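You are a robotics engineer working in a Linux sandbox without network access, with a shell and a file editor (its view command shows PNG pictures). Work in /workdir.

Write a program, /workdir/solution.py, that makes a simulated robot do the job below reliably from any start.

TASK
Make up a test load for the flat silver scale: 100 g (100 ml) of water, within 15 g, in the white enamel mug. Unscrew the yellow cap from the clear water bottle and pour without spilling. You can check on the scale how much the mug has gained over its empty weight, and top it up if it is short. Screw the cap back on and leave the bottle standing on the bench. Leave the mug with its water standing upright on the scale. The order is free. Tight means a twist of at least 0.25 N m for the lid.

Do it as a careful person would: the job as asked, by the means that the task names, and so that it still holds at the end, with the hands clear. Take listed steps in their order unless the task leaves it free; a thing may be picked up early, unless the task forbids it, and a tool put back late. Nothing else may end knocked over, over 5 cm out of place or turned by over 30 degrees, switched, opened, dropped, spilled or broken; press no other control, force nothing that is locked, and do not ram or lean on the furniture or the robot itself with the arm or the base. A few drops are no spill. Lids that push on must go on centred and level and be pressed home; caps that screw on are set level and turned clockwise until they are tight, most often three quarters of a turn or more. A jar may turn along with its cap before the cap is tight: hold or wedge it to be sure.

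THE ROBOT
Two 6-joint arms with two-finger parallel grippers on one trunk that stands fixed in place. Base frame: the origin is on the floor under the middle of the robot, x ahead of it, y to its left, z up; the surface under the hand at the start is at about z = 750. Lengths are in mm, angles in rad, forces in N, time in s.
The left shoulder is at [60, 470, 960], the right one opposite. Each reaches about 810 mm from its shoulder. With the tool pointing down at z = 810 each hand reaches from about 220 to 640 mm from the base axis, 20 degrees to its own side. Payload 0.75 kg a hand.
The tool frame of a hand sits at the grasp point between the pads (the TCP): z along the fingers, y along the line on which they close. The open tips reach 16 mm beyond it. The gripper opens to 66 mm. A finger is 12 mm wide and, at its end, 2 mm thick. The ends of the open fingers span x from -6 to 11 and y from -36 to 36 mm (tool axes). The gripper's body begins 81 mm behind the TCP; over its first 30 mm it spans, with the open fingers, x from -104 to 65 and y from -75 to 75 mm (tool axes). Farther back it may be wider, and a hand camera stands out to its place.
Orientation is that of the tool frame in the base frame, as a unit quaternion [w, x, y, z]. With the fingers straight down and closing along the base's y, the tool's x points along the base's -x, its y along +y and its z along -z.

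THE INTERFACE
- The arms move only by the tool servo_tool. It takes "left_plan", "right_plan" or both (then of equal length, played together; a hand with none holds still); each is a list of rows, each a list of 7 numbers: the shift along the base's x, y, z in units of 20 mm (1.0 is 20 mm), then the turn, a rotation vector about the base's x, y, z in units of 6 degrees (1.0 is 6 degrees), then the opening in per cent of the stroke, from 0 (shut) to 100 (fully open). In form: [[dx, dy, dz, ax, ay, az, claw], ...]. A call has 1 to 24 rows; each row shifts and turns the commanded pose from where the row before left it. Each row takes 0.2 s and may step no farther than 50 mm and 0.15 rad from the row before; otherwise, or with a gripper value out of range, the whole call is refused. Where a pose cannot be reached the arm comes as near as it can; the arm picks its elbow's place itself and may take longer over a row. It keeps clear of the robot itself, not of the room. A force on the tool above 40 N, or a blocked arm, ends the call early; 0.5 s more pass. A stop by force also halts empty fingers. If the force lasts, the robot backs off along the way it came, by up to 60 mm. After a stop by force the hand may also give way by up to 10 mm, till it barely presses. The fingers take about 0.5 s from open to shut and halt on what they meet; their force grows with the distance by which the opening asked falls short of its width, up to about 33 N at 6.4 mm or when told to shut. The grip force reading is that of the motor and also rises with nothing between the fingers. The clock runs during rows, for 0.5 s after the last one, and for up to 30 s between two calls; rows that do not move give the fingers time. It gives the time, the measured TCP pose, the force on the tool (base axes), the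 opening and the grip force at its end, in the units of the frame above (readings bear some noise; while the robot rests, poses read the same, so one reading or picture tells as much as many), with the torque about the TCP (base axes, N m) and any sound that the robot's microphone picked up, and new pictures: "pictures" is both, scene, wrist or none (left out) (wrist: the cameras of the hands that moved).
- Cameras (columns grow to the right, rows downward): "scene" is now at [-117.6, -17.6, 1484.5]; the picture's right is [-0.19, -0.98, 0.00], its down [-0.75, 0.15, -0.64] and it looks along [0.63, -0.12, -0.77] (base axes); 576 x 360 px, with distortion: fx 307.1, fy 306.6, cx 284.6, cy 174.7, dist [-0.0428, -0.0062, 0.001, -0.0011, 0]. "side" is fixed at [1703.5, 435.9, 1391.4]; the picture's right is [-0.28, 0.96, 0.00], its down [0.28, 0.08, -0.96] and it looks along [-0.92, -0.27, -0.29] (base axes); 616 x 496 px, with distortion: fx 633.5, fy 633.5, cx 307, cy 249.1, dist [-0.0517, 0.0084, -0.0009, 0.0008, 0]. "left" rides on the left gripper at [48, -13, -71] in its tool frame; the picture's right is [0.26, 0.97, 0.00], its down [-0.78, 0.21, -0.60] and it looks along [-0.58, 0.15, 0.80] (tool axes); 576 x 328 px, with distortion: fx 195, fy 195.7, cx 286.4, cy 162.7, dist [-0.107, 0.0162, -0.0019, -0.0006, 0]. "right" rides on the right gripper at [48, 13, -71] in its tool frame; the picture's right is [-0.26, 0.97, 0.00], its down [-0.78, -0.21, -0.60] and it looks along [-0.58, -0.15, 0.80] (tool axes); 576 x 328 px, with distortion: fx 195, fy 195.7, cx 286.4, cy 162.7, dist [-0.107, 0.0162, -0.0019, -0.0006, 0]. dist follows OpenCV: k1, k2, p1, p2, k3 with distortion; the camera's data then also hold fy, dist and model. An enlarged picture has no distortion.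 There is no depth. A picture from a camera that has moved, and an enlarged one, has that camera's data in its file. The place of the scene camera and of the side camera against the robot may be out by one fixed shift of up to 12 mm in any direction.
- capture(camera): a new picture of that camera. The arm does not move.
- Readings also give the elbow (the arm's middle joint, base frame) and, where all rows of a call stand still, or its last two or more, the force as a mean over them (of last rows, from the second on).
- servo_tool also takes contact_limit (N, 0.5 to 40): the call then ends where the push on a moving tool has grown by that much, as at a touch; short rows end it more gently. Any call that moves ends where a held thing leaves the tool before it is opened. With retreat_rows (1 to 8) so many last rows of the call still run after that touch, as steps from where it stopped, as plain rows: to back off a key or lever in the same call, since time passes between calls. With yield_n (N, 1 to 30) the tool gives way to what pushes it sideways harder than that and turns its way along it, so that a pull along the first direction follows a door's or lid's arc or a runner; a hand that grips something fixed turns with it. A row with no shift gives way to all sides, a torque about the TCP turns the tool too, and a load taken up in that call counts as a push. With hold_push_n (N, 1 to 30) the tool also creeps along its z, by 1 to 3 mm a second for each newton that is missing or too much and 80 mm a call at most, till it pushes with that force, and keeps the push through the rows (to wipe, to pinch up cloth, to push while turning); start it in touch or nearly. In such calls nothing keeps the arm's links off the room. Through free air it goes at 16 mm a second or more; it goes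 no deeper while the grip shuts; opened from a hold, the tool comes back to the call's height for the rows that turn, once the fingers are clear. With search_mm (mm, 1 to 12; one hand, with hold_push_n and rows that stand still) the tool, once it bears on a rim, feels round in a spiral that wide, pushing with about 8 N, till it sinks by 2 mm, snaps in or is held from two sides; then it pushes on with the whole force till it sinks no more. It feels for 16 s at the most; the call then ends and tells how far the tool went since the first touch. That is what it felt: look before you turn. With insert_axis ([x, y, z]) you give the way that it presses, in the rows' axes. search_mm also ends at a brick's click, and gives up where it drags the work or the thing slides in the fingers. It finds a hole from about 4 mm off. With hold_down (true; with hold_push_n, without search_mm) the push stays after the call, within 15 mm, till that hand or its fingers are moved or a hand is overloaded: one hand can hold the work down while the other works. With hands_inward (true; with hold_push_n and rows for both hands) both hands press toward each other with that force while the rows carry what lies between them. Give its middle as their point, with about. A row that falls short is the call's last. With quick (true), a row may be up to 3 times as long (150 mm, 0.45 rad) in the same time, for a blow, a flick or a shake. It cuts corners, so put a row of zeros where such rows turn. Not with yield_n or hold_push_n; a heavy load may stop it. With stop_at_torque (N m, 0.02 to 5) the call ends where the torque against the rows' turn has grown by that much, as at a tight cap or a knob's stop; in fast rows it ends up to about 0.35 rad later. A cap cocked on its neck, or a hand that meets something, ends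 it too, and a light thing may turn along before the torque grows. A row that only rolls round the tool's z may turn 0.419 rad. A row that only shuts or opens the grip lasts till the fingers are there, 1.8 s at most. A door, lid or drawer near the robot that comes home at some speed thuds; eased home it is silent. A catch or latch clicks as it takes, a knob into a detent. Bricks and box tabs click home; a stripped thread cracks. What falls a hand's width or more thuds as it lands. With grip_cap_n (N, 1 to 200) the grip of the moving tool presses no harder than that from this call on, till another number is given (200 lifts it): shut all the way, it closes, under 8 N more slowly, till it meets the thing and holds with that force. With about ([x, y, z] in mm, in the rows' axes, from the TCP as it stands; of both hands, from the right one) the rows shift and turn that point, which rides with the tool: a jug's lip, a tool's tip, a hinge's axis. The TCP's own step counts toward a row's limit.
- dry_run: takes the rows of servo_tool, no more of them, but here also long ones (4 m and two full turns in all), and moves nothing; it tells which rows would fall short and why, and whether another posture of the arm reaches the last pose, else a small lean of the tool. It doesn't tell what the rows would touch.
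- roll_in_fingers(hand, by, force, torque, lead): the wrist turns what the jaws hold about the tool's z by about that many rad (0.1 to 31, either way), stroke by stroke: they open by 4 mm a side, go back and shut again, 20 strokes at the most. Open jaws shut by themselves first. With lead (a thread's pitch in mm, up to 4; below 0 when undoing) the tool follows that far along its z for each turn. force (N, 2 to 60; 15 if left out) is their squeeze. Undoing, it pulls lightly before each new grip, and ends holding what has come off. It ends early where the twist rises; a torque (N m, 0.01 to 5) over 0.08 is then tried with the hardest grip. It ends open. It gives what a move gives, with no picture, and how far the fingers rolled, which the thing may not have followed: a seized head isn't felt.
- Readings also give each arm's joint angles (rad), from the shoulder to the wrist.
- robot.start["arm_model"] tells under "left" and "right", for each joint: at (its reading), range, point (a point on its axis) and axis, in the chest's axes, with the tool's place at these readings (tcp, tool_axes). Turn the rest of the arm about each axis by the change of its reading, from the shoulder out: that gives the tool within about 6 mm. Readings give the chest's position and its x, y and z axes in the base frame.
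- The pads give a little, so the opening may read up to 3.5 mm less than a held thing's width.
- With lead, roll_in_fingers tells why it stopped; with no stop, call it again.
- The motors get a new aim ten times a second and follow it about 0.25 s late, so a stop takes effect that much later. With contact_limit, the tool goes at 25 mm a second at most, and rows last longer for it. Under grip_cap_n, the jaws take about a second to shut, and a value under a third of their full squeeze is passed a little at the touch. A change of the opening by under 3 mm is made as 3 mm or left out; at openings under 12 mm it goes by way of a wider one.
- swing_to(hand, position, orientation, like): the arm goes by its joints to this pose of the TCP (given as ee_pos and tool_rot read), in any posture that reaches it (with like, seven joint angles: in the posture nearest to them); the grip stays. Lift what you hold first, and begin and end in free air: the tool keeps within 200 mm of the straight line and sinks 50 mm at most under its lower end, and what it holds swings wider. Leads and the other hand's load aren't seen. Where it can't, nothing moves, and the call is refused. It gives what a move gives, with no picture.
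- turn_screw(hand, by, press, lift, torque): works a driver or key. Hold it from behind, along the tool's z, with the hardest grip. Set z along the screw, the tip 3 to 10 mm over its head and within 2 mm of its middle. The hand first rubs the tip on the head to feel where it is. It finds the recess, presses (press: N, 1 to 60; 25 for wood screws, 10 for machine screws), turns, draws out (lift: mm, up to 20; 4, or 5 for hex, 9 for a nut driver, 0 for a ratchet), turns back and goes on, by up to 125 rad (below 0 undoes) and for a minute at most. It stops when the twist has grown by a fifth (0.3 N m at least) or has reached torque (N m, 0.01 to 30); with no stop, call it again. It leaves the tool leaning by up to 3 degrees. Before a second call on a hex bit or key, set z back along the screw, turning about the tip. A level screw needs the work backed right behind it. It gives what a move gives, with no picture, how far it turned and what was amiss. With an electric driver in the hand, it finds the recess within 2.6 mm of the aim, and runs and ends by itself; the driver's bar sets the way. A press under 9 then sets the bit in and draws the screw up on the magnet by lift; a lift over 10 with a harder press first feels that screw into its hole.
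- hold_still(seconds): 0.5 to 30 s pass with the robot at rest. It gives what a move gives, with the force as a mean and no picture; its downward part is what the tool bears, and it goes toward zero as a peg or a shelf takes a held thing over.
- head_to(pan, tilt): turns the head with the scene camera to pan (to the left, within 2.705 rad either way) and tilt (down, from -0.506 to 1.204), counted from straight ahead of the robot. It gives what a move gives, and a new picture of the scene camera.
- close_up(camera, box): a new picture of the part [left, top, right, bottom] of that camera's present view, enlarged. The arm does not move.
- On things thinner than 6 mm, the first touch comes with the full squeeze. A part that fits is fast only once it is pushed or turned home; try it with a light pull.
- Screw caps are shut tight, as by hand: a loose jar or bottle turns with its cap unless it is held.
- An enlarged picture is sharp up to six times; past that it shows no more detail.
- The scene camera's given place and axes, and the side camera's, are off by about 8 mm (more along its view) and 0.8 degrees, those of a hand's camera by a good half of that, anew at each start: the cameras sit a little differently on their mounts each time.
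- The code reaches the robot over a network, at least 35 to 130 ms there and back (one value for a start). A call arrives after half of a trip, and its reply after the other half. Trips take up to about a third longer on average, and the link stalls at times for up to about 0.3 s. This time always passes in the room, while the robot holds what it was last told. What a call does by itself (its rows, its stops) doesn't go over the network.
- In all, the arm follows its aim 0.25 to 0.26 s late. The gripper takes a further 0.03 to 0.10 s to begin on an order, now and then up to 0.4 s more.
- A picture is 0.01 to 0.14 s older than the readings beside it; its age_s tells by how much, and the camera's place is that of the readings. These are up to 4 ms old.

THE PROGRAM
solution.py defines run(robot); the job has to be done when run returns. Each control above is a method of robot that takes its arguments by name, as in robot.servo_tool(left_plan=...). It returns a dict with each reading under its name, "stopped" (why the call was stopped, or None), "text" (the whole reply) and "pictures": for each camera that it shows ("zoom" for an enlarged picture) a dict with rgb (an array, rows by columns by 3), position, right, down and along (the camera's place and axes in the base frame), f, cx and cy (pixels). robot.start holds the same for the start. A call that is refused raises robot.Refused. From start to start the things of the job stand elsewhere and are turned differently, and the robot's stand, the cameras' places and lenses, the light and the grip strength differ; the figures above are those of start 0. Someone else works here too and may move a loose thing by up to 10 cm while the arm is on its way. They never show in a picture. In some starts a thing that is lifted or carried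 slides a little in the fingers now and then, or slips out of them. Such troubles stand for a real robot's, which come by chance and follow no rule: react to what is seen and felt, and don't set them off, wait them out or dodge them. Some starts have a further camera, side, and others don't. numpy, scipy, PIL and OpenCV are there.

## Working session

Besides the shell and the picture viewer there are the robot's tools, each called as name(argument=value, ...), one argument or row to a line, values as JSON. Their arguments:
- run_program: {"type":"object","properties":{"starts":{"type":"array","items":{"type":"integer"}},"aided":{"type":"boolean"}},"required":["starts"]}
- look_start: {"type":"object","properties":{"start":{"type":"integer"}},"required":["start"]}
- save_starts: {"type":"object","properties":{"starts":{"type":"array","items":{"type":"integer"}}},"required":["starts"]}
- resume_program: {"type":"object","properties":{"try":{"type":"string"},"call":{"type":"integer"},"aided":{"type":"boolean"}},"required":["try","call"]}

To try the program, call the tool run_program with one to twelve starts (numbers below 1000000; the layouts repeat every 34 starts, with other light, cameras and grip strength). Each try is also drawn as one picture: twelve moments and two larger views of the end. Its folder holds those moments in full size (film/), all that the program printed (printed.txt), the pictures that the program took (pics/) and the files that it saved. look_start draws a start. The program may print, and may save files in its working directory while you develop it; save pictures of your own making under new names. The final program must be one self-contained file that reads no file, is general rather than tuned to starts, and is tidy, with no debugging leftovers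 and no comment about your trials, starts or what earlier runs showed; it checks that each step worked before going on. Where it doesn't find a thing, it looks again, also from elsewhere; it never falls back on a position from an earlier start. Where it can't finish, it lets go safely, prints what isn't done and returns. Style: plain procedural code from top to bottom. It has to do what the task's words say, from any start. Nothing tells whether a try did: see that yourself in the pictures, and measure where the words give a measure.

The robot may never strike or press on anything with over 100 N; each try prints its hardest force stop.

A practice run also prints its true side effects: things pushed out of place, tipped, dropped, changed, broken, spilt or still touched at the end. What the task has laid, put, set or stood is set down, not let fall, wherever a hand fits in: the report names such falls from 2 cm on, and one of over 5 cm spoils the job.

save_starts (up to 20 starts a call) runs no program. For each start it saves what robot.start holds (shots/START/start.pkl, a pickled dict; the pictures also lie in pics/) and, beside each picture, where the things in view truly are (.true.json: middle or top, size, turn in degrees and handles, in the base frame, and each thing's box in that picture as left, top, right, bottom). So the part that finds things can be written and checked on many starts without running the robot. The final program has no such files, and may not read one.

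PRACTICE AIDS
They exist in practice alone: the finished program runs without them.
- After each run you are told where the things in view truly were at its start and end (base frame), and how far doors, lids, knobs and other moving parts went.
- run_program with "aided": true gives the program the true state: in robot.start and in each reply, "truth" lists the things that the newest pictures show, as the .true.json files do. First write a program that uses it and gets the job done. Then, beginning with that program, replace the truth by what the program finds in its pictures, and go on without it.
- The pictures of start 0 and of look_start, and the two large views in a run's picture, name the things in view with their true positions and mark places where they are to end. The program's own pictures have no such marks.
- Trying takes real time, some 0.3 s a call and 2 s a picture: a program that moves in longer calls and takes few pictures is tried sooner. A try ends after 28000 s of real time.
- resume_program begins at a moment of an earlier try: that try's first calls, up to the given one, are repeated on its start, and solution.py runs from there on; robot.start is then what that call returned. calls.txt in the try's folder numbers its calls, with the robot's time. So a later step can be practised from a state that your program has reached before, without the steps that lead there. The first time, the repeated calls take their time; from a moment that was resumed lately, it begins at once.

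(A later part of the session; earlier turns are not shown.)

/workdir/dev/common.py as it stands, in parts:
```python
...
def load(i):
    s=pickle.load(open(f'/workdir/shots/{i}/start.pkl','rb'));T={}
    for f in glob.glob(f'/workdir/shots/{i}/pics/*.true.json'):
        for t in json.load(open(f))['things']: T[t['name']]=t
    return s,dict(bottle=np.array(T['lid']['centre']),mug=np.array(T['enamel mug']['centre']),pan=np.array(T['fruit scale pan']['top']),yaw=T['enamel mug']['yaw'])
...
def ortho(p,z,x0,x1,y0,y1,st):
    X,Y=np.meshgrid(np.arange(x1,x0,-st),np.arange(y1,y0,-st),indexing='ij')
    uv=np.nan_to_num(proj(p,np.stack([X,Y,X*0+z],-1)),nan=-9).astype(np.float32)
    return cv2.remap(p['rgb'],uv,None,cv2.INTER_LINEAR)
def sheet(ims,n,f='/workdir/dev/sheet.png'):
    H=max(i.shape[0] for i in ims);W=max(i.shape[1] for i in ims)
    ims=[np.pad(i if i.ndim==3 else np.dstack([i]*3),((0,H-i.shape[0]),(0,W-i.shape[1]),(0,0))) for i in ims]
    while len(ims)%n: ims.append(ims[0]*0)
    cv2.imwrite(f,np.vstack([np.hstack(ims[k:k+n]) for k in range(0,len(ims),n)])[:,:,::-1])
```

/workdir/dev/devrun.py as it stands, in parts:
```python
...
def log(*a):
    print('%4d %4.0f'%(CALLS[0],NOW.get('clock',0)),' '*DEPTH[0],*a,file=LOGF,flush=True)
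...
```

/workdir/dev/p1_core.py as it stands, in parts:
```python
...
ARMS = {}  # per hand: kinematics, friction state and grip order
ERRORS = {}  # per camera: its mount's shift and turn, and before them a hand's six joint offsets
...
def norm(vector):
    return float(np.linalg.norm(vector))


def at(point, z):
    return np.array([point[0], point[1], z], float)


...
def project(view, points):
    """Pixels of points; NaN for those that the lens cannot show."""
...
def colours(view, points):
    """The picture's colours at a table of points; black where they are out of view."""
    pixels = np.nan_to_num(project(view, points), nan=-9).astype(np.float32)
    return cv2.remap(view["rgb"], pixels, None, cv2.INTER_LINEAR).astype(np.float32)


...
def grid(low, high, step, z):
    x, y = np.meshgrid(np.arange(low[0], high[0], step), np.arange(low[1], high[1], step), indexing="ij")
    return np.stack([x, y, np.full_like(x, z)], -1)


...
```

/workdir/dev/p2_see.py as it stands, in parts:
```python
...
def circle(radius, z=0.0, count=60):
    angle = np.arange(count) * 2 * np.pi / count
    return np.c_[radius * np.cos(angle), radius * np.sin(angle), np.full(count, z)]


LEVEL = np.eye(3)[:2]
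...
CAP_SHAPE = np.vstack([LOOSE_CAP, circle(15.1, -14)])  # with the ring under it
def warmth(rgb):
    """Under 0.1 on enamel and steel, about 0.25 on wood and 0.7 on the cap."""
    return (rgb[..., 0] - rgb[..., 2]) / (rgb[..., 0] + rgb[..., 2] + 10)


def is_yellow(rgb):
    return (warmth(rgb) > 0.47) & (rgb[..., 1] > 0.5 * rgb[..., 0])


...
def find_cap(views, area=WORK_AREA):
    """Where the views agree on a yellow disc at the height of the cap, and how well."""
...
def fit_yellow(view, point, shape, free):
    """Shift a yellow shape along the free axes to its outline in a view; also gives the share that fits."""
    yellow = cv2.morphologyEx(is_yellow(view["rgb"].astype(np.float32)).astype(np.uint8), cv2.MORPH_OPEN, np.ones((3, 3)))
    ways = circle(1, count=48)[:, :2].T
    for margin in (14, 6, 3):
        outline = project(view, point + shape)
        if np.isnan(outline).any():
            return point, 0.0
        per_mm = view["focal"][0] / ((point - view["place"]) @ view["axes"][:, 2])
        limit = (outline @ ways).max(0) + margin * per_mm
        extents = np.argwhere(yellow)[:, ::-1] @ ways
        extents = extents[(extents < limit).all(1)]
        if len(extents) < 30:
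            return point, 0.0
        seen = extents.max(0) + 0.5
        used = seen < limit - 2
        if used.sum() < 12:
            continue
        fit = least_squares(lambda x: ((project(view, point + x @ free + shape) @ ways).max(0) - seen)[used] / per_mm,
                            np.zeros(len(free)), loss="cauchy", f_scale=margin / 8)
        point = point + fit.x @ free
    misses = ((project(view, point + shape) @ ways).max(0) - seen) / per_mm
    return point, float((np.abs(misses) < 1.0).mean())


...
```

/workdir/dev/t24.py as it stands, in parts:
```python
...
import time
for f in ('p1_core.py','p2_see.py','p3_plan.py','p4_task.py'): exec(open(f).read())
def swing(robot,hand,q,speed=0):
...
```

```bash
cd /workdir/runs; cat > ../dev/L.sh <<'E'
#!/bin/bash
# compact log
grep -v "^  File\|^    [a-z~^]\|^ *[~^]*$\|> park\|= survey\|> survey\|calibrate_arms\|fit_rim" /workdir/runs/$1/log.txt | awk '/> run_water/{w=1;print;next} /= run_water/{w=0;print o;o=""} w&&/read_scale/{o=o" "$NF;next} w&&/TRUTH/{next} {print}' | sed 's/   */ /g; s/\[ /[/g' | cut -c1-${2:-170}
E
chmod +x ../dev/L.sh; ../dev/L.sh 020_start4 | sed -n '2,95p'; echo; ../dev/L.sh 020_start3 | sed -n '2,40p'
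```

```text
 4 4 TRUTH scale [380 69 759] y-90 t0
 37 52 cal True (np.float64(0.20409091478816363), array([613, 750, 752, 500, 629, 598, 946, 506, 743, 739, 425, 700, 698, 1061, 592])) [-0.2 0.3 -0.3 -0.9 1.7 0.6 2. -1.1
 37 52 = find_cap .. -> ([479.4 -371. 960. ] 0.42) 
 37 52 = find_scale .. -> ([380. 72. 768.] 0.00 4.21) 
 37 52 = find_mug ([299.5 -149. 828. ] 1.37)
 37 52 = find_mug ([317.5 -129.5 846. ] 0.79)
 37 52 = find_handle .. -> 2.97 
 37 52 > arrange 
 37 52 = plan_mug (left right) [414.3 79.6 846. ] -> (33.98 left ([336.8 -131.9 821. ] [tilt45]) ([442.5 109.4 839. ] [tilt45])) 
 37 52 > move_mug left ([336.8 -131.9 821. ] [tilt45]) ([442.5 109.4 839. ] [tilt45])
 44 92 = spot_mug left -> [1.3 -2.2 0. ] 
 47 94 = spot_mug left -> [0.1 -0.8 0. ] 
 51 98 = take_hold left mug 1 10 -> None @[336.7 -136.2 821.2] w7.2 F[5. -9. -1.] T0.05
 52 98 TRUTH mug [287 -146 790] y167 t1
 65 115 = set_down left [442.5 109.4 839. ] [tilt45] -> None @[444.5 108.7 839.2] w7.0 F[-9. 10. 10.] T-0.22
 66 115 TRUTH mug [403 79 809] y-170 t2
 67 117 = release left 36 -> None @[444.5 108.6 839.2] w36.0 F[2. -2. 1.] T0.09
 68 117 TRUTH mug [405 79 808] y-170 t0
 71 120 TRUTH mug [403 82 808] y-167 t0
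 71 120 = spot_mug left -> [4. 8.1 0. ] 
 72 123 = plan_stand -> [335. -135. 960.] 
 72 123 > move_bottle [335. -135. 960.]
 72 123 = plan_bottle [335. -135. 960.] -> (40.00 0.00) 
 72 123 > take_cap 0.00 0
 78 129 = fit_yellow right [480.1 -370.8 960. ] 0.67 [0.7 0.2 0. ]
 81 131 = fit_yellow right [480.2 -370.9 960. ] 0.48 [0. -0.1 0. ]
 81 131 ! take_cap Stuck the bottle is not where it was
 81 131 ! move_bottle Stuck the bottle is not where it was
 81 131 ! arrange Stuck the bottle is not where it was
 81 131 > clear_hands 
 82 132 = release right 66 -> None @[479.6 -369.9 991.7] w66.0 F[-16. -4. -4.] T-0.03
 87 139 = release left 46 -> None @[320.3 399.9 1067.8] w45.8 F[2. -1. -3.] T-0.01
 122 186 = find_cap .. -> ([479.7 -370.8 960. ] 0.27) 
 122 186 = find_scale .. -> ([380. 72. 768.] 0.03 4.00) 
 122 186 = find_mug ([397. 74.5 828. ] 0.36)
 122 186 = find_mug ([416.5 88. 846. ] 1.38)
 122 186 = find_handle .. -> 3.32 
 122 186 > arrange 
 122 186 = plan_stand -> [335. -135. 960.] 
 122 186 > move_bottle [335. -135. 960.]
 122 186 = plan_bottle [335. -135. 960.] -> (40.00 0.00) 
 122 186 > take_cap 0.00 0
 126 206 = fit_yellow right [480.1 -371. 960. ] 0.65 [0.5 -0.2 0. ]
 128 207 = fit_yellow right [480.2 -371. 960. ] 0.50 [0. 0. 0.]
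 130 210 = take_hold right cap 26 35 -> None @[481.2 -371.7 962.6] w29.8 F[6. 0. 11.] T0.03
 142 223 = set_down right [335. -135. 964.] [tilt0] -> None @[335. -134.4 963.8] w29.8 F[6. 8. 22.] T0.08
 143 223 TRUTH bottle [331 -136 857] y128 t0 | lid [331 -136 960] y128 t0
 144 225 = release right 56 -> None @[333.5 -136.1 954.2] w55.7 F[2. 2. 6.] T-0.01
 147 226 = fit_yellow right [333. -134.4 960. ] 1.00 [-2. 0.6 0. ]
 148 229 > hold_bottle 
 155 240 = fit_yellow left [331.2 -134.5 960. ] 0.48 [-1.8 -0.1 0. ]
 158 241 = fit_yellow left [331.2 -134.9 960. ] 0.52 [-0. -0.4 0. ]
 163 247 = take_hold left bottle 50 64 -> None @[329.8 -133.7 851. ] w58.6 F[2. -7. -0.] T0.06
 164 247 > unscrew 
 164 247 > take_cap 0 2.76
 170 255 = fit_yellow right [333.1 -136.3 960. ] 1.00 [1.9 -1.4 0. ]
 174 258 = fit_yellow right [332.9 -136.1 960. ] 1.00 [-0.2 0.2 0. ]
 177 261 = take_hold right cap 26 35 -> None @[332.3 -136.2 962.7] w30.0 F[1. -2. 4.] T0.07
 180 271 = twist -5.52 -> None @[332.7 -136.5 965.9] w30.0 F[6. 6. 9.] T-0.07
 182 274 > pour 
 182 274 = plan_pour -> -0.61 
 189 290 > fill_mug -0.61
 192 297 TRUTH bottle [480 175 976] y159 t1 | lid [214 -107 954] y-40 t67
 192 297 ! spot_mug Stuck the mug is not where it was
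 192 297 ! fill_mug Stuck the mug is not where it was
 205 318 = set_down left [329.8 -133.7 851. ] [tilt90] -> None @[329.7 -135. 867. ] w58.6 F[0. -4. 7.] T-0.09
 206 318 TRUTH bottle [330 -137 858] y128 t3 | lid [311 -404 1055] y-113 t13
 207 320 = release left 66 -> None @[329.7 -135. 866.8] w66.0 F[-2. 4. 1.] T-0.04
 208 320 TRUTH bottle [332 -142 856] y128 t0
 208 320 ! pour Stuck the mug is not where it was
 208 320 > screw_on 
 210 328 > spot_ring [tilt0]
 214 330 TRUTH lid [303 -150 995] y79 t12
 214 330 = fit_ring .. [332.9 -136.1 950. ] -> ([334.2 -141.4 950. ] 0.39) 
 218 335 = take_hold left bottle 50 64 -> None @[333.6 -140.5 849.3] w58.6 F[-1. 2. -0.] T-0.08
 219 335 TRUTH lid [303 -150 997] y79 t12
 219 335 > spot_ring [tilt0]
 221 336 TRUTH lid [303 -155 996] y78 t12
 221 336 = fit_ring .. [334.2 -141.4 950. ] -> ([335. -140.8 950. ] 0.42) 
 222 336 = fit_yellow right [306.3 -154.2 999.8] 0.90 [3.8 1.2 2.6]
 230 344 reach right [331.1 -142. 980.8] calls 7 miss [0.5 0.3 0.3] F [-9. -11. -4.]
 234 348 = seat_cap [tilt0] -> True @[333.1 -141.4 968.8] w30.0 F[6. 5. 25.] T0.02
 236 356 = twist 4.36 -> None @[334.6 -144.8 964.6] w30.0 F[-5. -12. 13.] T0.16
 237 356 = twist 0.10 -> None @[334.4 -145.1 964.5] w30.0 F[1. -4. 18.] T0.29
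 238 357 = twist 0.10 -> None @[334.6 -145.3 964.5] w30.0 F[3. -2. 20.] T0.46
 239 358 = twist 0.10 -> None @[334.6 -144.7 963.7] w30.0 F[4. -2. 20.] T0.57
 239 358 = tighten -> (-4.65 True) @[334.6 -144.7 963.7] w30.0 F[4. -2. 20.] T0.57
 240 358 TEXT right hand out of reach, approached as far as the arm can: row 8 (row 8: joint 6 at its end (1 is at the shoulder); short by 2.0 mm and 0.087 rad)
 241 360 TEXT right hand out of reach, approached as far as the arm can: row 1 (row 1: joint 6 at its end (1 is at the shoulder); short by 1.0 mm and 0.14 rad)
 241 361 = twist 4.65 -> None @[333.9 -139.5 958.9] w28.1 F[10. 12. 19.] T0.63
 241 361 reach right [333.9 -139.5 993.9] calls 0 miss [0. 0. -35.] F [10. 12. 19.]
 241 361 ! screw_on Stuck the right hand cannot reach [334. -140. 960.]
 241 361 > clear_hands 
 242 362 = release right 46 -> None @[331.1 -143.1 951.1] w46.1 F[-0. 1. 4.] T0.06

 4 6 TRUTH scale [574 200 759] y-90 t0
 37 52 cal True (np.float64(0.18436461042993), array([634, 619, 560, 568, 595, 636, 840, 559, 649, 711, 523, 687, 579, 944, 914])) [-0.4 -0.1 0. 1.9 -2.7 -0.3 -0.9 2.3 -3
 37 52 = find_cap .. -> ([692.3 -212.3 960. ] 0.50) 
 37 52 = find_scale .. -> ([584. 196. 768.] -0.03 4.07) 
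 37 52 = find_mug ([508. 43. 828.] 2.16)
 37 52 = find_mug ([506.5 26.5 846. ] 0.89)
 37 52 = find_handle .. -> 2.27 
 37 52 > arrange 
 37 52 = plan_mug (left right) [602. 195.4 846. ] -> (36.95 left ([477.8 15.3 818.6] [tilt35]) ([581. 160.1 836.6] [tilt35])) 
 37 52 > move_mug left ([477.8 15.3 818.6] [tilt35]) ([581. 160.1 836.6] [tilt35])
 41 88 TRUTH mug [393 32 790] y-174 t0
 41 88 ! spot_mug Stuck the mug is not where it was
 41 88 ! move_mug Stuck the mug is not where it was
 41 88 ! arrange Stuck the mug is not where it was
 41 88 > clear_hands 
 42 89 = release right 66 -> None @[325.1 -403.5 1062.4] w66.0 F[4. 2. 0.] T0.01
 45 91 = release left 46 -> None @[447.5 48.5 883.3] w47.1 F[7. -7. 2.] T0.05
 80 140 = find_cap .. -> ([692. -212.4 960. ] 0.44) 
 80 140 = find_scale .. -> ([584. 194. 768.] 0.00 4.33) 
 80 140 = find_mug ([418. 31. 828.] 1.68)
 80 140 = find_mug ([418. 14.5 846. ] 0.97)
 80 140 = find_handle .. -> 3.32 
 80 140 > arrange 
 80 140 = plan_mug (left right) [602. 194. 846.] -> (25.99 left ([447.8 59.1 821. ] [tilt45]) ([618.1 231.7 839. ] [tilt45])) 
 80 140 > move_mug left ([447.8 59.1 821. ] [tilt45]) ([618.1 231.7 839. ] [tilt45])
 86 162 = spot_mug left -> [0.3 0.9 0. ] 
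 86 162 reach left [428.7 80.6 849.3] calls 0 miss [-19. 17.8 29.3] F [5. -7. -8.]
 86 162 ! move_mug Stuck the left hand cannot reach [424. 85. 857.]
 86 162 ! arrange Stuck the left hand cannot reach [424. 85. 857.]
 86 162 > clear_hands 
 87 163 = release right 66 -> None @[316.1 -403.6 1061.9] w66.0 F[6. 0. 1.] T0.05
 90 165 = release left 46 -> None @[409.2 98.7 878.9] w47.1 F[-1. 2. -0.] T0.03
 123 212 = find_cap .. -> ([692.4 -212.4 960. ] 0.50) 
 123 212 = find_scale .. -> ([584. 194. 768.] 0.00 4.35) 
 123 212 = find_mug ([418. 31. 828.] 1.57)
 123 212 = find_mug ([418. 14.5 846. ] 0.96)
 123 212 = find_handle .. -> 4.19 
```

```bash
cd /workdir/runs; ../dev/L.sh 020_start10 | sed -n '2,16p'; echo;  ../dev/L.sh 020_start18 | sed -n '2,100p'
```

```text
 38 54 cal True (np.float64(0.23188335237619934), array([709, 650, 569, 487, 510, 563, 866, 526, 627, 575, 450, 609, 658, 1080, 1225])) [0.2 0.4 -0.3 -3.5 1.6 -4.1 -5. -0
 38 54 = find_cap .. -> ([612.9 -247.6 960. ] 0.02) 
 38 54 = find_scale .. -> ([480. 96. 768.] 0.00 4.33) 
 38 54 = find_mug ([629.5 -135.5 828. ] 1.92)
 38 54 = find_mug ([611.5 -143. 846. ] 0.85)
 71 130 = find_cap .. -> (None 0.00) 
 71 130 = find_scale .. -> ([482. 96. 768.] 0.03 4.35) 
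 71 130 = find_mug ([629.5 -135.5 828. ] 1.97)
 71 130 = find_mug ([613. -143. 846.] 0.92)
 102 187 = find_cap .. -> (None 0.00) 
 102 187 = find_scale .. -> ([482. 96. 768.] 0.03 4.40) 
 102 187 = find_mug ([629.5 -135.5 828. ] 1.79)
 102 187 = find_mug ([616. -117.5 846. ] 0.91)
 102 187 Traceback (most recent call last):
<run_path>.Stuck: the bottle, the mug and the scale were not all found

 37 54 cal True (np.float64(0.21863922453479984), array([509, 712, 702, 550, 587, 698, 910, 395, 714, 696, 468, 656, 767, 1022, 1132])) [0.5 0.8 -0.8 -2.1 0.4 2.5 2.5 0.8
 37 54 = find_cap .. -> ([372.1 -132.5 960. ] 0.46) 
 37 54 = find_scale .. -> ([332. 300. 768.] 0.00 3.69) 
 37 54 = find_mug ([293.5 110.5 828. ] 1.06)
 37 54 = find_mug ([286. 100. 846.] 0.70)
 37 54 = find_handle .. -> 5.41 
 37 54 > arrange 
 37 54 = plan_mug (left right) [350. 300. 846.] -> (40.00 left ([325.6 136. 814. ] [tilt0]) ([366.3 337.6 832. ] [tilt0])) 
 37 54 > move_mug left ([325.6 136. 814. ] [tilt0]) ([366.3 337.6 832. ] [tilt0])
 41 89 TRUTH mug [354 118 790] y-57 t0
 41 89 ! spot_mug Stuck the mug is not where it was
 41 89 ! move_mug Stuck the mug is not where it was
 41 89 ! arrange Stuck the mug is not where it was
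 41 89 > clear_hands 
 42 90 = release right 66 -> None @[318.5 -399.2 1060.4] w66.0 F[4. 1. 0.] T-0.01
 45 92 = release left 46 -> None @[325. 133.6 891. ] w47.0 F[-9. 12. 0.] T0.02
 80 140 = find_cap .. -> ([372.4 -132.7 960. ] 1.35) 
 80 140 = find_scale .. -> ([332. 300. 768.] 0.00 3.60) 
 80 140 = find_mug ([349. 131.5 828. ] 1.06)
 80 140 = find_mug ([340. 122.5 846. ] 0.67)
 80 140 = find_handle .. -> 5.24 
 80 140 > arrange 
 80 140 = plan_mug (left right) [350. 300. 846.] -> (40.00 left ([315.5 107.9 814. ] [tilt0]) ([325.1 267.4 832. ] [tilt0])) 
 80 140 > move_mug left ([315.5 107.9 814. ] [tilt0]) ([325.1 267.4 832. ] [tilt0])
 84 160 = spot_mug left -> [-0.4 0.5 0. ] 
 88 162 = spot_mug left -> [0.3 0.3 0. ] 
 91 166 = take_hold left mug 1 10 -> None @[316.5 107.5 814.2] w2.4 F[0. -2. 8.] T0.01
 92 166 TRUTH mug [352 118 790] y-55 t0
 103 178 = set_down left [325.1 267.4 832. ] [tilt0] -> None @[325.8 266.2 832.8] w2.5 F[-3. 1. 26.] T0.08
 104 178 TRUTH mug [356 288 808] y-37 t0
 105 181 = release left 36 -> None @[325.8 266.2 832.8] w35.5 F[2. -2. 1.] T0.00
 109 183 = spot_mug left -> [-2.2 -0.6 0. ] 
 110 185 = plan_stand -> [335. -75. 960.] 
 110 185 > move_bottle [335. -75. 960.]
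 110 185 = plan_bottle [335. -75. 960.] -> (38.69 0.26) 
 110 185 > take_cap 0.26 0
 115 192 = fit_yellow right [372.8 -131.4 960. ] 0.96 [0.3 1.3 0. ]
 118 194 = fit_yellow right [372.7 -131.6 960. ] 0.98 [-0.1 -0.2 0. ]
 123 198 = take_hold right cap 26 35 -> None @[373.6 -131.2 963.3] w30.2 F[1. 2. -1.] T0.01
 135 210 = set_down right [335. -75. 964.] [tilt15] -> None @[334.9 -73.4 963.5] w30.2 F[4. 8. 16.] T-0.02
 136 210 TRUTH bottle [331 -78 857] y-90 t0 | lid [331 -77 960] y-90 t1
 137 211 = release right 56 -> None @[332.9 -76.3 955. ] w56.3 F[1. 1. 5.] T-0.01
 138 211 TRUTH lid [330 -79 960] y-90 t0
 141 213 = fit_yellow right [333.8 -74.7 960. ] 1.00 [-1.2 0.3 0. ]
 142 216 > hold_bottle 
 149 227 = fit_yellow left [332.6 -74.8 960. ] 0.38 [-1.1 -0.1 0. ]
 152 228 = fit_yellow left [332.4 -75.5 960. ] 0.42 [-0.2 -0.7 0. ]
 160 236 reach left [331.9 -73.6 850. ] calls 5 miss [0.6 0.3 -1.8] F [8. -13. -12.]
 161 238 = take_hold left bottle 50 64 -> None @[332.6 -73.2 849.9] w58.5 F[4. -7. -8.] T0.02
 162 238 > unscrew 
 162 238 > take_cap 0 2.76
 168 245 = fit_yellow right [334.3 -76.8 960. ] 1.00 [1.9 -1.3 0. ]
 170 246 = fit_yellow right [334.4 -76.6 960. ] 1.00 [0.1 0.2 0. ]
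 176 252 reach right [334.4 -76.6 964. ] calls 6 miss [-0.3 -0.2 -0.7] F [13. 20. 2.]
 177 253 = take_hold right cap 26 35 -> None @[333.8 -77.2 962.7] w30.4 F[5. 8. -0.] T0.00
 180 262 = twist -5.52 -> None @[335.1 -76.7 973.6] w30.4 F[13. 20. 7.] T-0.05
 182 265 > pour 
 182 265 = plan_pour -> -0.61 
 189 283 > fill_mug -0.61
 192 289 TRUTH bottle [412 387 980] y-49 t1 | lid [200 105 953] y106 t65
 192 289 = spot_mug right -> [-3.7 1. 0. ] 
 194 290 TRUTH lid [195 104 950] y97 t48
 194 290 = read_scale -> 140 
 196 292 = read_scale -> 140 
 196 292 = weigh -> 140 
 197 295 > run_water -0.61 30 140 239
 140 140 140 140 140 140 140 140 140 140 140 140 140 140 140 140 140 140 140 140 140 140 140 140 143 149 162 173 183 189 192 197 210 226
 266 326 = run_water -> 83.50 
 267 326 TRUTH bottle [418 397 876] y-38 t73
 267 326 = read_scale -> 231 
 269 328 = read_scale -> 231 
 269 328 = weigh -> 231 
 270 329 > run_water -0.61 78.50 231 239
 231 231 231 231 231 231 231 235
 287 337 = run_water -> 84.10 
 288 337 TRUTH bottle [419 398 879] y-38 t74
 288 337 = read_scale -> 239 
 290 338 = read_scale -> 239 
 290 338 = weigh -> 239 
 304 366 = set_down left [332.6 -73.2 849.9] [tilt90] -> None @[333.2 -73.5 849.1] w58.5 F[-7. 11. 11.] T0.13
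 305 366 TRUTH bottle [331 -79 857] y-89 t0 | lid [312 -401 1074] y29 t5
 306 367 = release left 66 -> None @[333.3 -73.5 847.3] w66.0 F[-6. 10. 8.] T-0.03
 307 367 > screw_on 
 309 374 > spot_ring [tilt0]
 313 377 TRUTH lid [304 -96 999] y-135 t3
 313 377 = fit_ring .. [334.4 -76.6 950. ] -> ([333.7 -78.3 950. ] 0.60) 
 319 382 reach left [333.2 -76.4 850. ] calls 6 miss [1.2 1.1 -0.7] F [6. -8. -11.]
 320 383 = take_hold left bottle 50 64 -> None @[334.2 -75.6 850. ] w58.4 F[7. -11. -7.] T0.00
 321 383 > spot_ring [tilt0]
 323 384 TRUTH lid [302 -98 999] y-135 t4
 323 384 = fit_ring .. [333.7 -78.3 950. ] -> ([335. -78.4 950. ] 0.54) 
 324 384 = fit_yellow right [307.3 -95.9 1002. ] 0.88 [3.4 -0.1 4.3]
 331 391 = seat_cap [tilt0] -> True @[332.5 -79.1 966.5] w30.4 F[11. 13. 12.] T0.04
 333 398 = twist 4.36 -> None @[328.5 -77.4 964.3] w30.4 F[0. -1. 2.] T0.22
 334 399 = twist 0.10 -> None @[328.5 -77.4 963.8] w30.4 F[2. 1. 3.] T0.31
 335 400 = twist 0.10 -> None @[328.5 -77.4 963.8] w30.4 F[2. 1. 4.] T0.43
 336 401 = twist 0.10 -> None @[329.1 -77.3 963.8] w30.4 F[1. -1. 4.] T0.53
 337 402 = twist 0.10 -> None @[329.2 -77.4 963.8] w30.4 F[0. -2. 3.] T0.52
 338 402 = twist 0.10 -> None @[328.4 -76.8 963.8] w30.2 F[0. -3. 2.] T0.58
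```

```bash
cd /workdir/dev; cat > t25.py <<'E'
from common import *
import time,sys
for f in ('p1_core.py','p2_see.py','p3_plan.py'): exec(open(f).read())
ims=[]
for f,cap in (('020_start10',(613,-248)),('020_start4',(480,-371)),('020_start18',(372,-132)),('020_start3',(692,-212)),('020_start26',(360,-118))):
    K=pickle.load(open(sorted(glob.glob(f'../runs/{f}/views*.pkl'))[0],'rb'));ARMS.update(K['ARMS']);ERRORS.update(K['ERRORS']);V=K['views'];cap=at(cap,960);row=[]
    for v in V:
        uv=project(v,cap)
        if np.isnan(uv).any() or (uv<0).any() or (uv>v['rgb'].shape[1::-1]).any(): continue
        k=v['focal'][0]/((cap-v['place'])@v['axes'][:,2]);r=int(45*k)
        im=cv2.resize(cv2.getRectSubPix(v['rgb'],(2*r,2*r),tuple(map(float,uv))),(130,130),interpolation=cv2.INTER_CUBIC)
        c=im[62:68,62:68].mean((0,1))
        if c.max()<50: continue
        m=is_yellow(im.astype(float));p,sh=fit_yellow(v,cap,CAP_SHAPE,LEVEL)
        im2=(im*(0.3+0.7*m[...,None])).astype(np.uint8)
        cv2.putText(im2,'%s %.2f w%.2f'%(v['camera'][0],sh,warmth(c)),(2,12),0,.4,(255,255,255),1);cv2.putText(im2,'%d %d %d'%tuple(c),(2,125),0,.4,(255,255,255),1)
        row.append(np.vstack([im,im2]))
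    ims+= (row+[np.zeros((260,130,3),np.uint8)]*11)[:11]
sheet(ims,11)
E
python3 t25.py
```

```text
(no output)
```

View /workdir/dev/sheet.png

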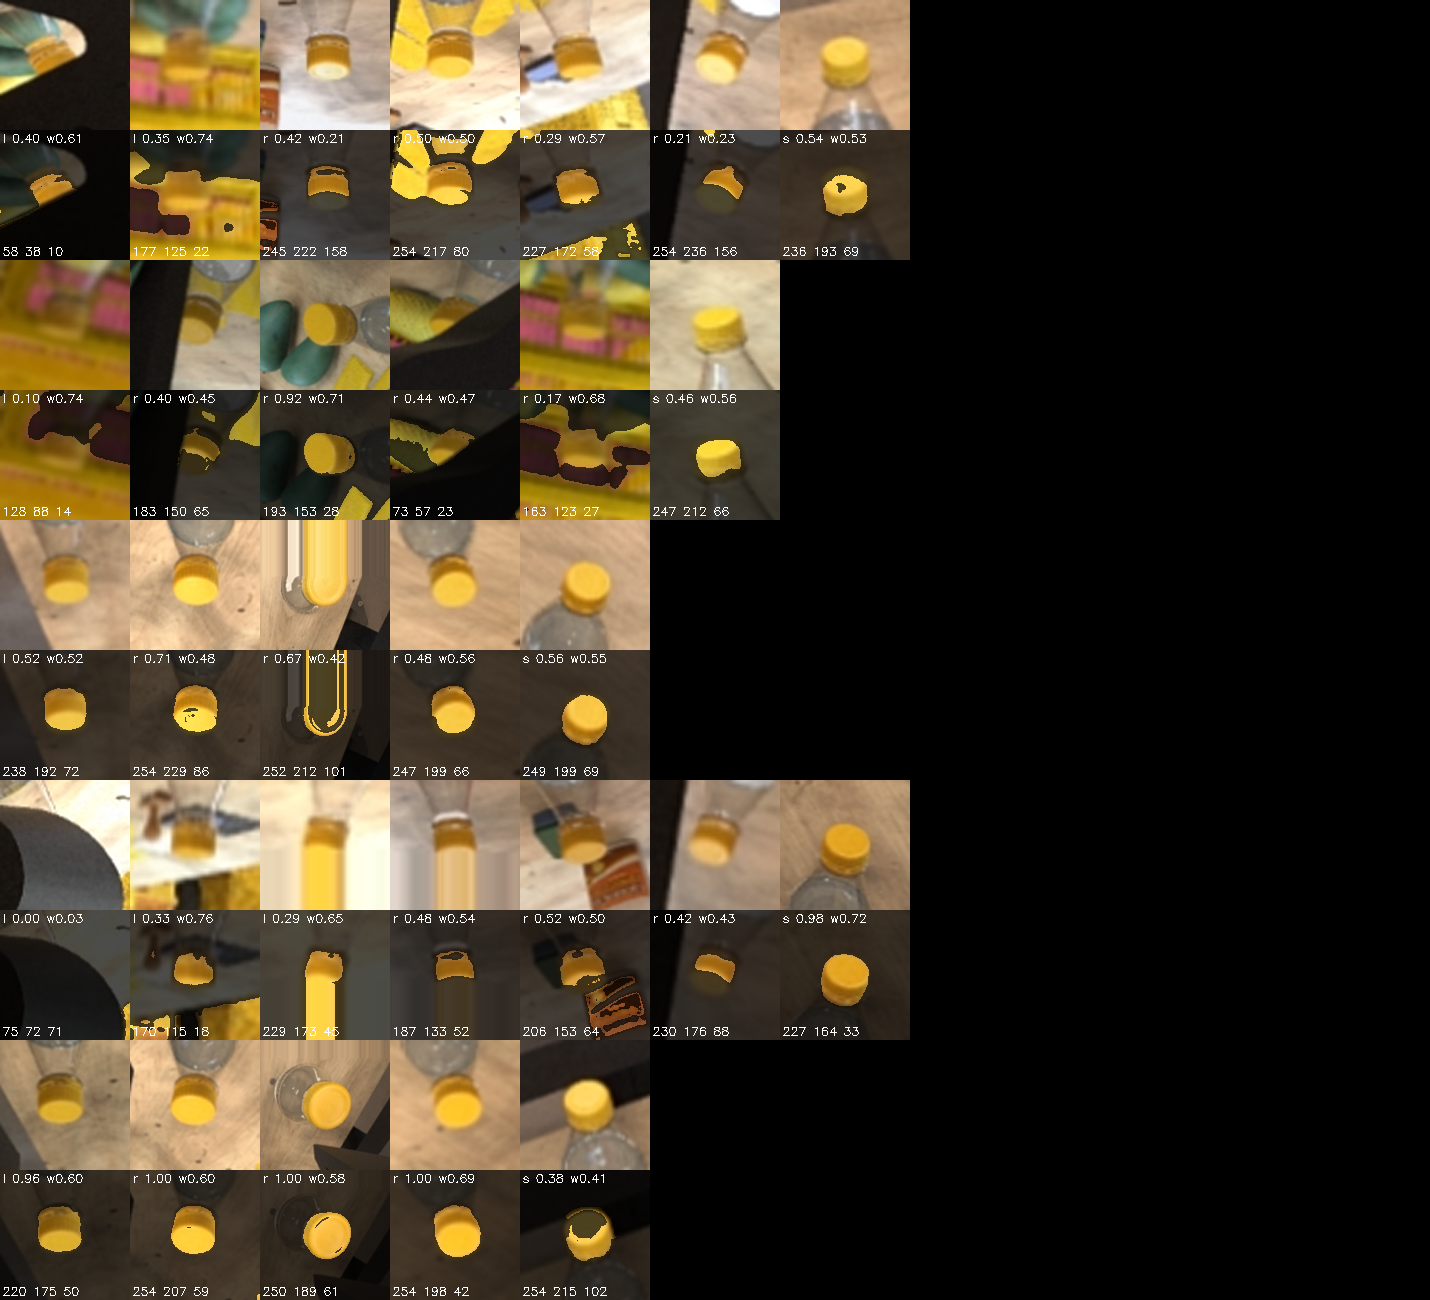

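```bash
cd /workdir/dev; cat > t26.py <<'E'
from common import *
import time,sys
for f in ('p1_core.py','p2_see.py','p3_plan.py'): exec(open(f).read())
Y=lambda c:(c[...,1]-c[...,2])/(c[...,1]+c[...,2]+10)
Rd=lambda c:(c[...,0]-c[...,1])/(c[...,1]+c[...,0]+10)
np.set_printoptions(precision=2)
for f,cap in (('020_start10',(613,-248)),('020_start4',(480,-371)),('020_start18',(372,-132)),('020_start3',(692,-212)),('020_start26',(360,-118)),('020_start0',(400,-168))):
    K=pickle.load(open(sorted(glob.glob(f'../runs/{f}/views*.pkl'))[0],'rb'));ARMS.update(K['ARMS']);ERRORS.update(K['ERRORS']);V=K['views'];cap=at(cap,960)
    for cam in ('left','right','scene'):
        W=[];C=[]
        for v in V:
            if v['camera']!=cam: continue
            c=colours(v,grid((280,-400),(560,400),6,750)).reshape(-1,3);W.append(c[(c.mean(1)>60)&(warmth(c)>.08)])
            c=colours(v,(cap+np.vstack([circle(4,6),circle(9,6),circle(9,-5)]))[None])[0];C.append(c[c.max(1)>80])
        W=np.vstack(W);C=np.vstack(C)
        if len(C): print(f,cam,'wood Y',np.percentile(Y(W),[10,50,90,98]),'Rd',np.percentile(Rd(W),[10,50,90]),'cap Y',np.percentile(Y(C),[3,10,25,50,90]),'Rd',np.percentile(Rd(C),[10,50,90]))
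print()
for i in range(34):
    s,T=load(i);o=[]
    for cam in ('left','right','scene'):
        p={k:(np.array(v,float) if isinstance(v,(list,tuple)) else v) for k,v in s['pictures'][cam].items()}
        c=ortho(p,750,280,560,-400,400,5).reshape(-1,3).astype(float);c=c[(c.mean(1)>60)&(warmth(c)>.08)]
        o.append(np.percentile(Y(c),[50,90]))
    print(i,*o)
E
python3 t26.py
```

```text
020_start10 left wood Y [0.12 0.14 0.15 0.16] Rd [0.09 0.11 0.12] cap Y [0.38 0.41 0.45 0.5  0.64] Rd [0.13 0.13 0.18]
020_start10 right wood Y [0.07 0.12 0.14 0.15] Rd [0.07 0.1  0.11] cap Y [0.08 0.1  0.19 0.32 0.65] Rd [0.02 0.07 0.19]
020_start10 scene wood Y [0.06 0.13 0.15 0.16] Rd [0.07 0.11 0.12] cap Y [0.39 0.4  0.41 0.43 0.54] Rd [0.08 0.09 0.12]
020_start4 left wood Y [0.11 0.13 0.14 0.15] Rd [0.08 0.09 0.11] cap Y [0.34 0.4  0.48 0.52 0.64] Rd [0.13 0.13 0.19]
020_start4 right wood Y [0.11 0.12 0.13 0.14] Rd [0.05 0.07 0.08] cap Y [0.34 0.35 0.38 0.56 0.66] Rd [0.09 0.11 0.16]
020_start4 scene wood Y [0.1  0.1  0.11 0.12] Rd [0.04 0.05 0.06] cap Y [0.46 0.47 0.52 0.56 0.59] Rd [0.07 0.07 0.1 ]
020_start18 left wood Y [0.05 0.12 0.14 0.14] Rd [0.06 0.1  0.11] cap Y [0.4  0.43 0.44 0.46 0.65] Rd [0.09 0.1  0.19]
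020_start18 right wood Y [0.09 0.13 0.15 0.3 ] Rd [0.07 0.09 0.11] cap Y [0.32 0.34 0.39 0.45 0.51] Rd [0.05 0.1  0.13]
020_start18 scene wood Y [0.05 0.12 0.14 0.16] Rd [0.06 0.09 0.11] cap Y [0.41 0.43 0.46 0.47 0.53] Rd [0.11 0.11 0.15]
020_start3 left wood Y [0.12 0.15 0.16 0.17] Rd [0.08 0.1  0.11] cap Y [0.29 0.36 0.41 0.48 0.66] Rd [0.09 0.12 0.19]
020_start3 right wood Y [0.13 0.15 0.17 0.18] Rd [0.1  0.12 0.14] cap Y [0.18 0.21 0.27 0.35 0.66] Rd [0.1  0.13 0.21]
020_start3 scene wood Y [0.07 0.15 0.17 0.18] Rd [0.08 0.12 0.14] cap Y [0.57 0.6  0.63 0.64 0.66] Rd [0.15 0.16 0.19]
020_start26 left wood Y [0.07 0.13 0.15 0.16] Rd [0.05 0.09 0.1 ] cap Y [0.47 0.49 0.54 0.57 0.61] Rd [0.11 0.11 0.15]
020_start26 right wood Y [0.12 0.14 0.16 0.31] Rd [0.09 0.1  0.12] cap Y [0.4  0.44 0.48 0.54 0.63] Rd [0.1  0.12 0.16]
020_start26 scene wood Y [0.06 0.13 0.15 0.15] Rd [0.06 0.1  0.11] cap Y [0.33 0.33 0.34 0.35 0.59] Rd [0.07 0.08 0.14]
020_start0 left wood Y [0.06 0.14 0.15 0.16] Rd [0.05 0.09 0.11] cap Y [0.47 0.52 0.6  0.65 0.7 ] Rd [0.13 0.14 0.18]
020_start0 right wood Y [0.07 0.14 0.16 0.18] Rd [0.06 0.09 0.11] cap Y [0.34 0.37 0.43 0.61 0.69] Rd [0.13 0.14 0.16]
020_start0 scene wood Y [0.09 0.13 0.15 0.16] Rd [0.06 0.09 0.1 ] cap Y [0.37 0.38 0.38 0.39 0.7 ] Rd [0.12 0.12 0.18]

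0 [0.13 0.15] [0.13 0.16] [0.13 0.15]
1 [0.12 0.14] [0.12 0.14] [0.13 0.14]
2 [0.1  0.12] [0.13 0.14] [0.12 0.14]
3 [0.14 0.16] [0.15 0.17] [0.15 0.16]
4 [0.13 0.14] [0.12 0.13] [0.1  0.11]
5 [0.15 0.16] [0.14 0.15] [0.15 0.16]
6 [0.13 0.15] [0.13 0.15] [0.13 0.14]
7 [0.11 0.13] [0.09 0.11] [0.11 0.12]
8 [0.09 0.1 ] [0.11 0.12] [0.14 0.16]
9 [0.1  0.11] [0.12 0.14] [0.13 0.14]
10 [0.13 0.15] [0.12 0.14] [0.13 0.15]
11 [0.1  0.12] [0.14 0.16] [0.13 0.14]
12 [0.13 0.14] [0.12 0.14] [0.13 0.15]
13 [0.13 0.14] [0.14 0.15] [0.13 0.14]
14 [0.15 0.16] [0.14 0.16] [0.14 0.16]
15 [0.11 0.12] [0.12 0.15] [0.14 0.16]
16 [0.12 0.14] [0.12 0.14] [0.11 0.13]
17 [0.11 0.12] [0.12 0.14] [0.12 0.13]
18 [0.11 0.13] [0.12 0.15] [0.1  0.13]
19 [0.13 0.14] [0.11 0.13] [0.14 0.16]
20 [0.12 0.13] [0.13 0.14] [0.13 0.14]
21 [0.12 0.13] [0.11 0.13] [0.12 0.13]
22 [0.14 0.15] [0.14 0.15] [0.16 0.17]
23 [0.13 0.16] [0.13 0.15] [0.15 0.16]
24 [0.14 0.16] [0.12 0.14] [0.14 0.15]
25 [0.12 0.14] [0.1  0.13] [0.13 0.14]
26 [0.13 0.15] [0.13 0.16] [0.13 0.14]
27 [0.14 0.15] [0.11 0.12] [0.14 0.15]
28 [0.12 0.14] [0.11 0.14] [0.12 0.13]
29 [0.13 0.15] [0.13 0.15] [0.14 0.16]
30 [0.14 0.15] [0.14 0.16] [0.12 0.13]
31 [0.17 0.19] [0.15 0.17] [0.15 0.17]
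32 [0.12 0.13] [0.11 0.13] [0.13 0.14]
33 [0.12 0.13] [0.15 0.16] [0.12 0.14]
```

```bash
cd /workdir/dev; python3 - <<'E'
s=open('p2_see.py').read()
s=s.replace('''    return (warmth(rgb) > 0.47) & (rgb[..., 1] > 0.5 * rgb[..., 0])''','''    red, green, blue = np.moveaxis(rgb, -1, 0)
    return (green - blue > 0.26 * (green + blue + 20)) & (green > 0.55 * red) & (red > green)''')
s=s.replace('''    return point, float((np.abs(misses) < 1.0).mean())''','''    return point, float((np.abs(misses) < max(1.0, 1.2 / per_mm)).mean())''')
open('p2_see.py','w').write(s)
E
cat > t27.py <<'E'
from common import *
import time,sys
for f in ('p1_core.py','p2_see.py','p3_plan.py'): exec(open(f).read())
ofy=fit_yellow
for f in sorted(glob.glob('../runs/%s/views*.pkl'%(sys.argv[1] if len(sys.argv)>1 else '02*'))):
    K=pickle.load(open(f,'rb'));ARMS.update(K['ARMS']);ERRORS.update(K['ERRORS']);V=K['views'];t=time.time()
    S={}
    def fit_yellow(v,spot,*a):
        p,s=ofy(v,spot,*a);S[tuple(spot[:2])]=S.get(tuple(spot[:2]),0)+(s>.5 and norm(p-spot)<12)*(s-.5);return p,s
    cap,a=find_cap(V);print(f[8:],cap-K['truth']['lid'][:3] if cap is not None else None,'%.2f'%a,np.round(list(S.values()),2).tolist(),'%.1fs'%(time.time()-t))
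E
python3 t27.py; python3 t25.py
```

```text
020_start0/views0037.pkl [ 4.3  7.  -0. ] 2.08 [2.08, 0.0, 0.5, 0.0, 0.0, 0.0] 2.6s
020_start10/views0038.pkl [8.5 8.  0. ] 1.12 [1.12, 0.33, 0.29, 0.4, 0.48, 0.0] 1.8s
020_start10/views0071.pkl [ -34.6 -336.3    0. ] 0.50 [0.0, 0.5, 0.5, 0.0, 0.46, 0.0] 2.5s
020_start10/views0102.pkl [ -91. -335.    0.] 0.50 [0.21, 0.44, 0.0, 0.5, 0.5, 0.04] 2.2s
020_start18/views0037.pkl [3.5 2.7 0. ] 2.04 [2.04, 0.0, 0.38, 0.52, 0.15, 0.12] 2.3s
020_start18/views0080.pkl [3.7 2.1 0. ] 2.52 [2.52, 0.46, 0.62, 0.31, 0.58, 0.04] 2.7s
020_start18/views0382.pkl [3.6 2.3 0. ] 1.81 [1.81, 0.0, 0.5, 0.46, 0.42, 0.48] 2.0s
020_start26/views0037.pkl [0.2 0.8 0. ] 0.65 [0.65, 0.23, 0.0, 0.46, 0.21, 0.17] 2.0s
020_start3/views0037.pkl [ 9.7 -4.3  0. ] 1.02 [1.02, 0.19, 0.0, 0.71, 0.0, 0.12] 3.1s
020_start3/views0080.pkl [12.3 -5.6 -0. ] 1.08 [1.08, 0.0, 0.5, 0.46, 0.38, 0.25] 2.2s
020_start3/views0123.pkl [11.6 -4.9  0. ] 1.06 [1.06, 0.42, 0.48, 0.0, 0.5, 0.48] 1.6s
020_start4/views0037.pkl [ 3.4  2.5 -0. ] 1.02 [1.02, 0.48, 0.5, 0.44, 0.0, 0.38] 3.4s
020_start4/views0122.pkl [2.8 1.5 0. ] 0.71 [0.71, 0.35, 0.62, 0.4, 0.0, 0.0] 2.2s
```

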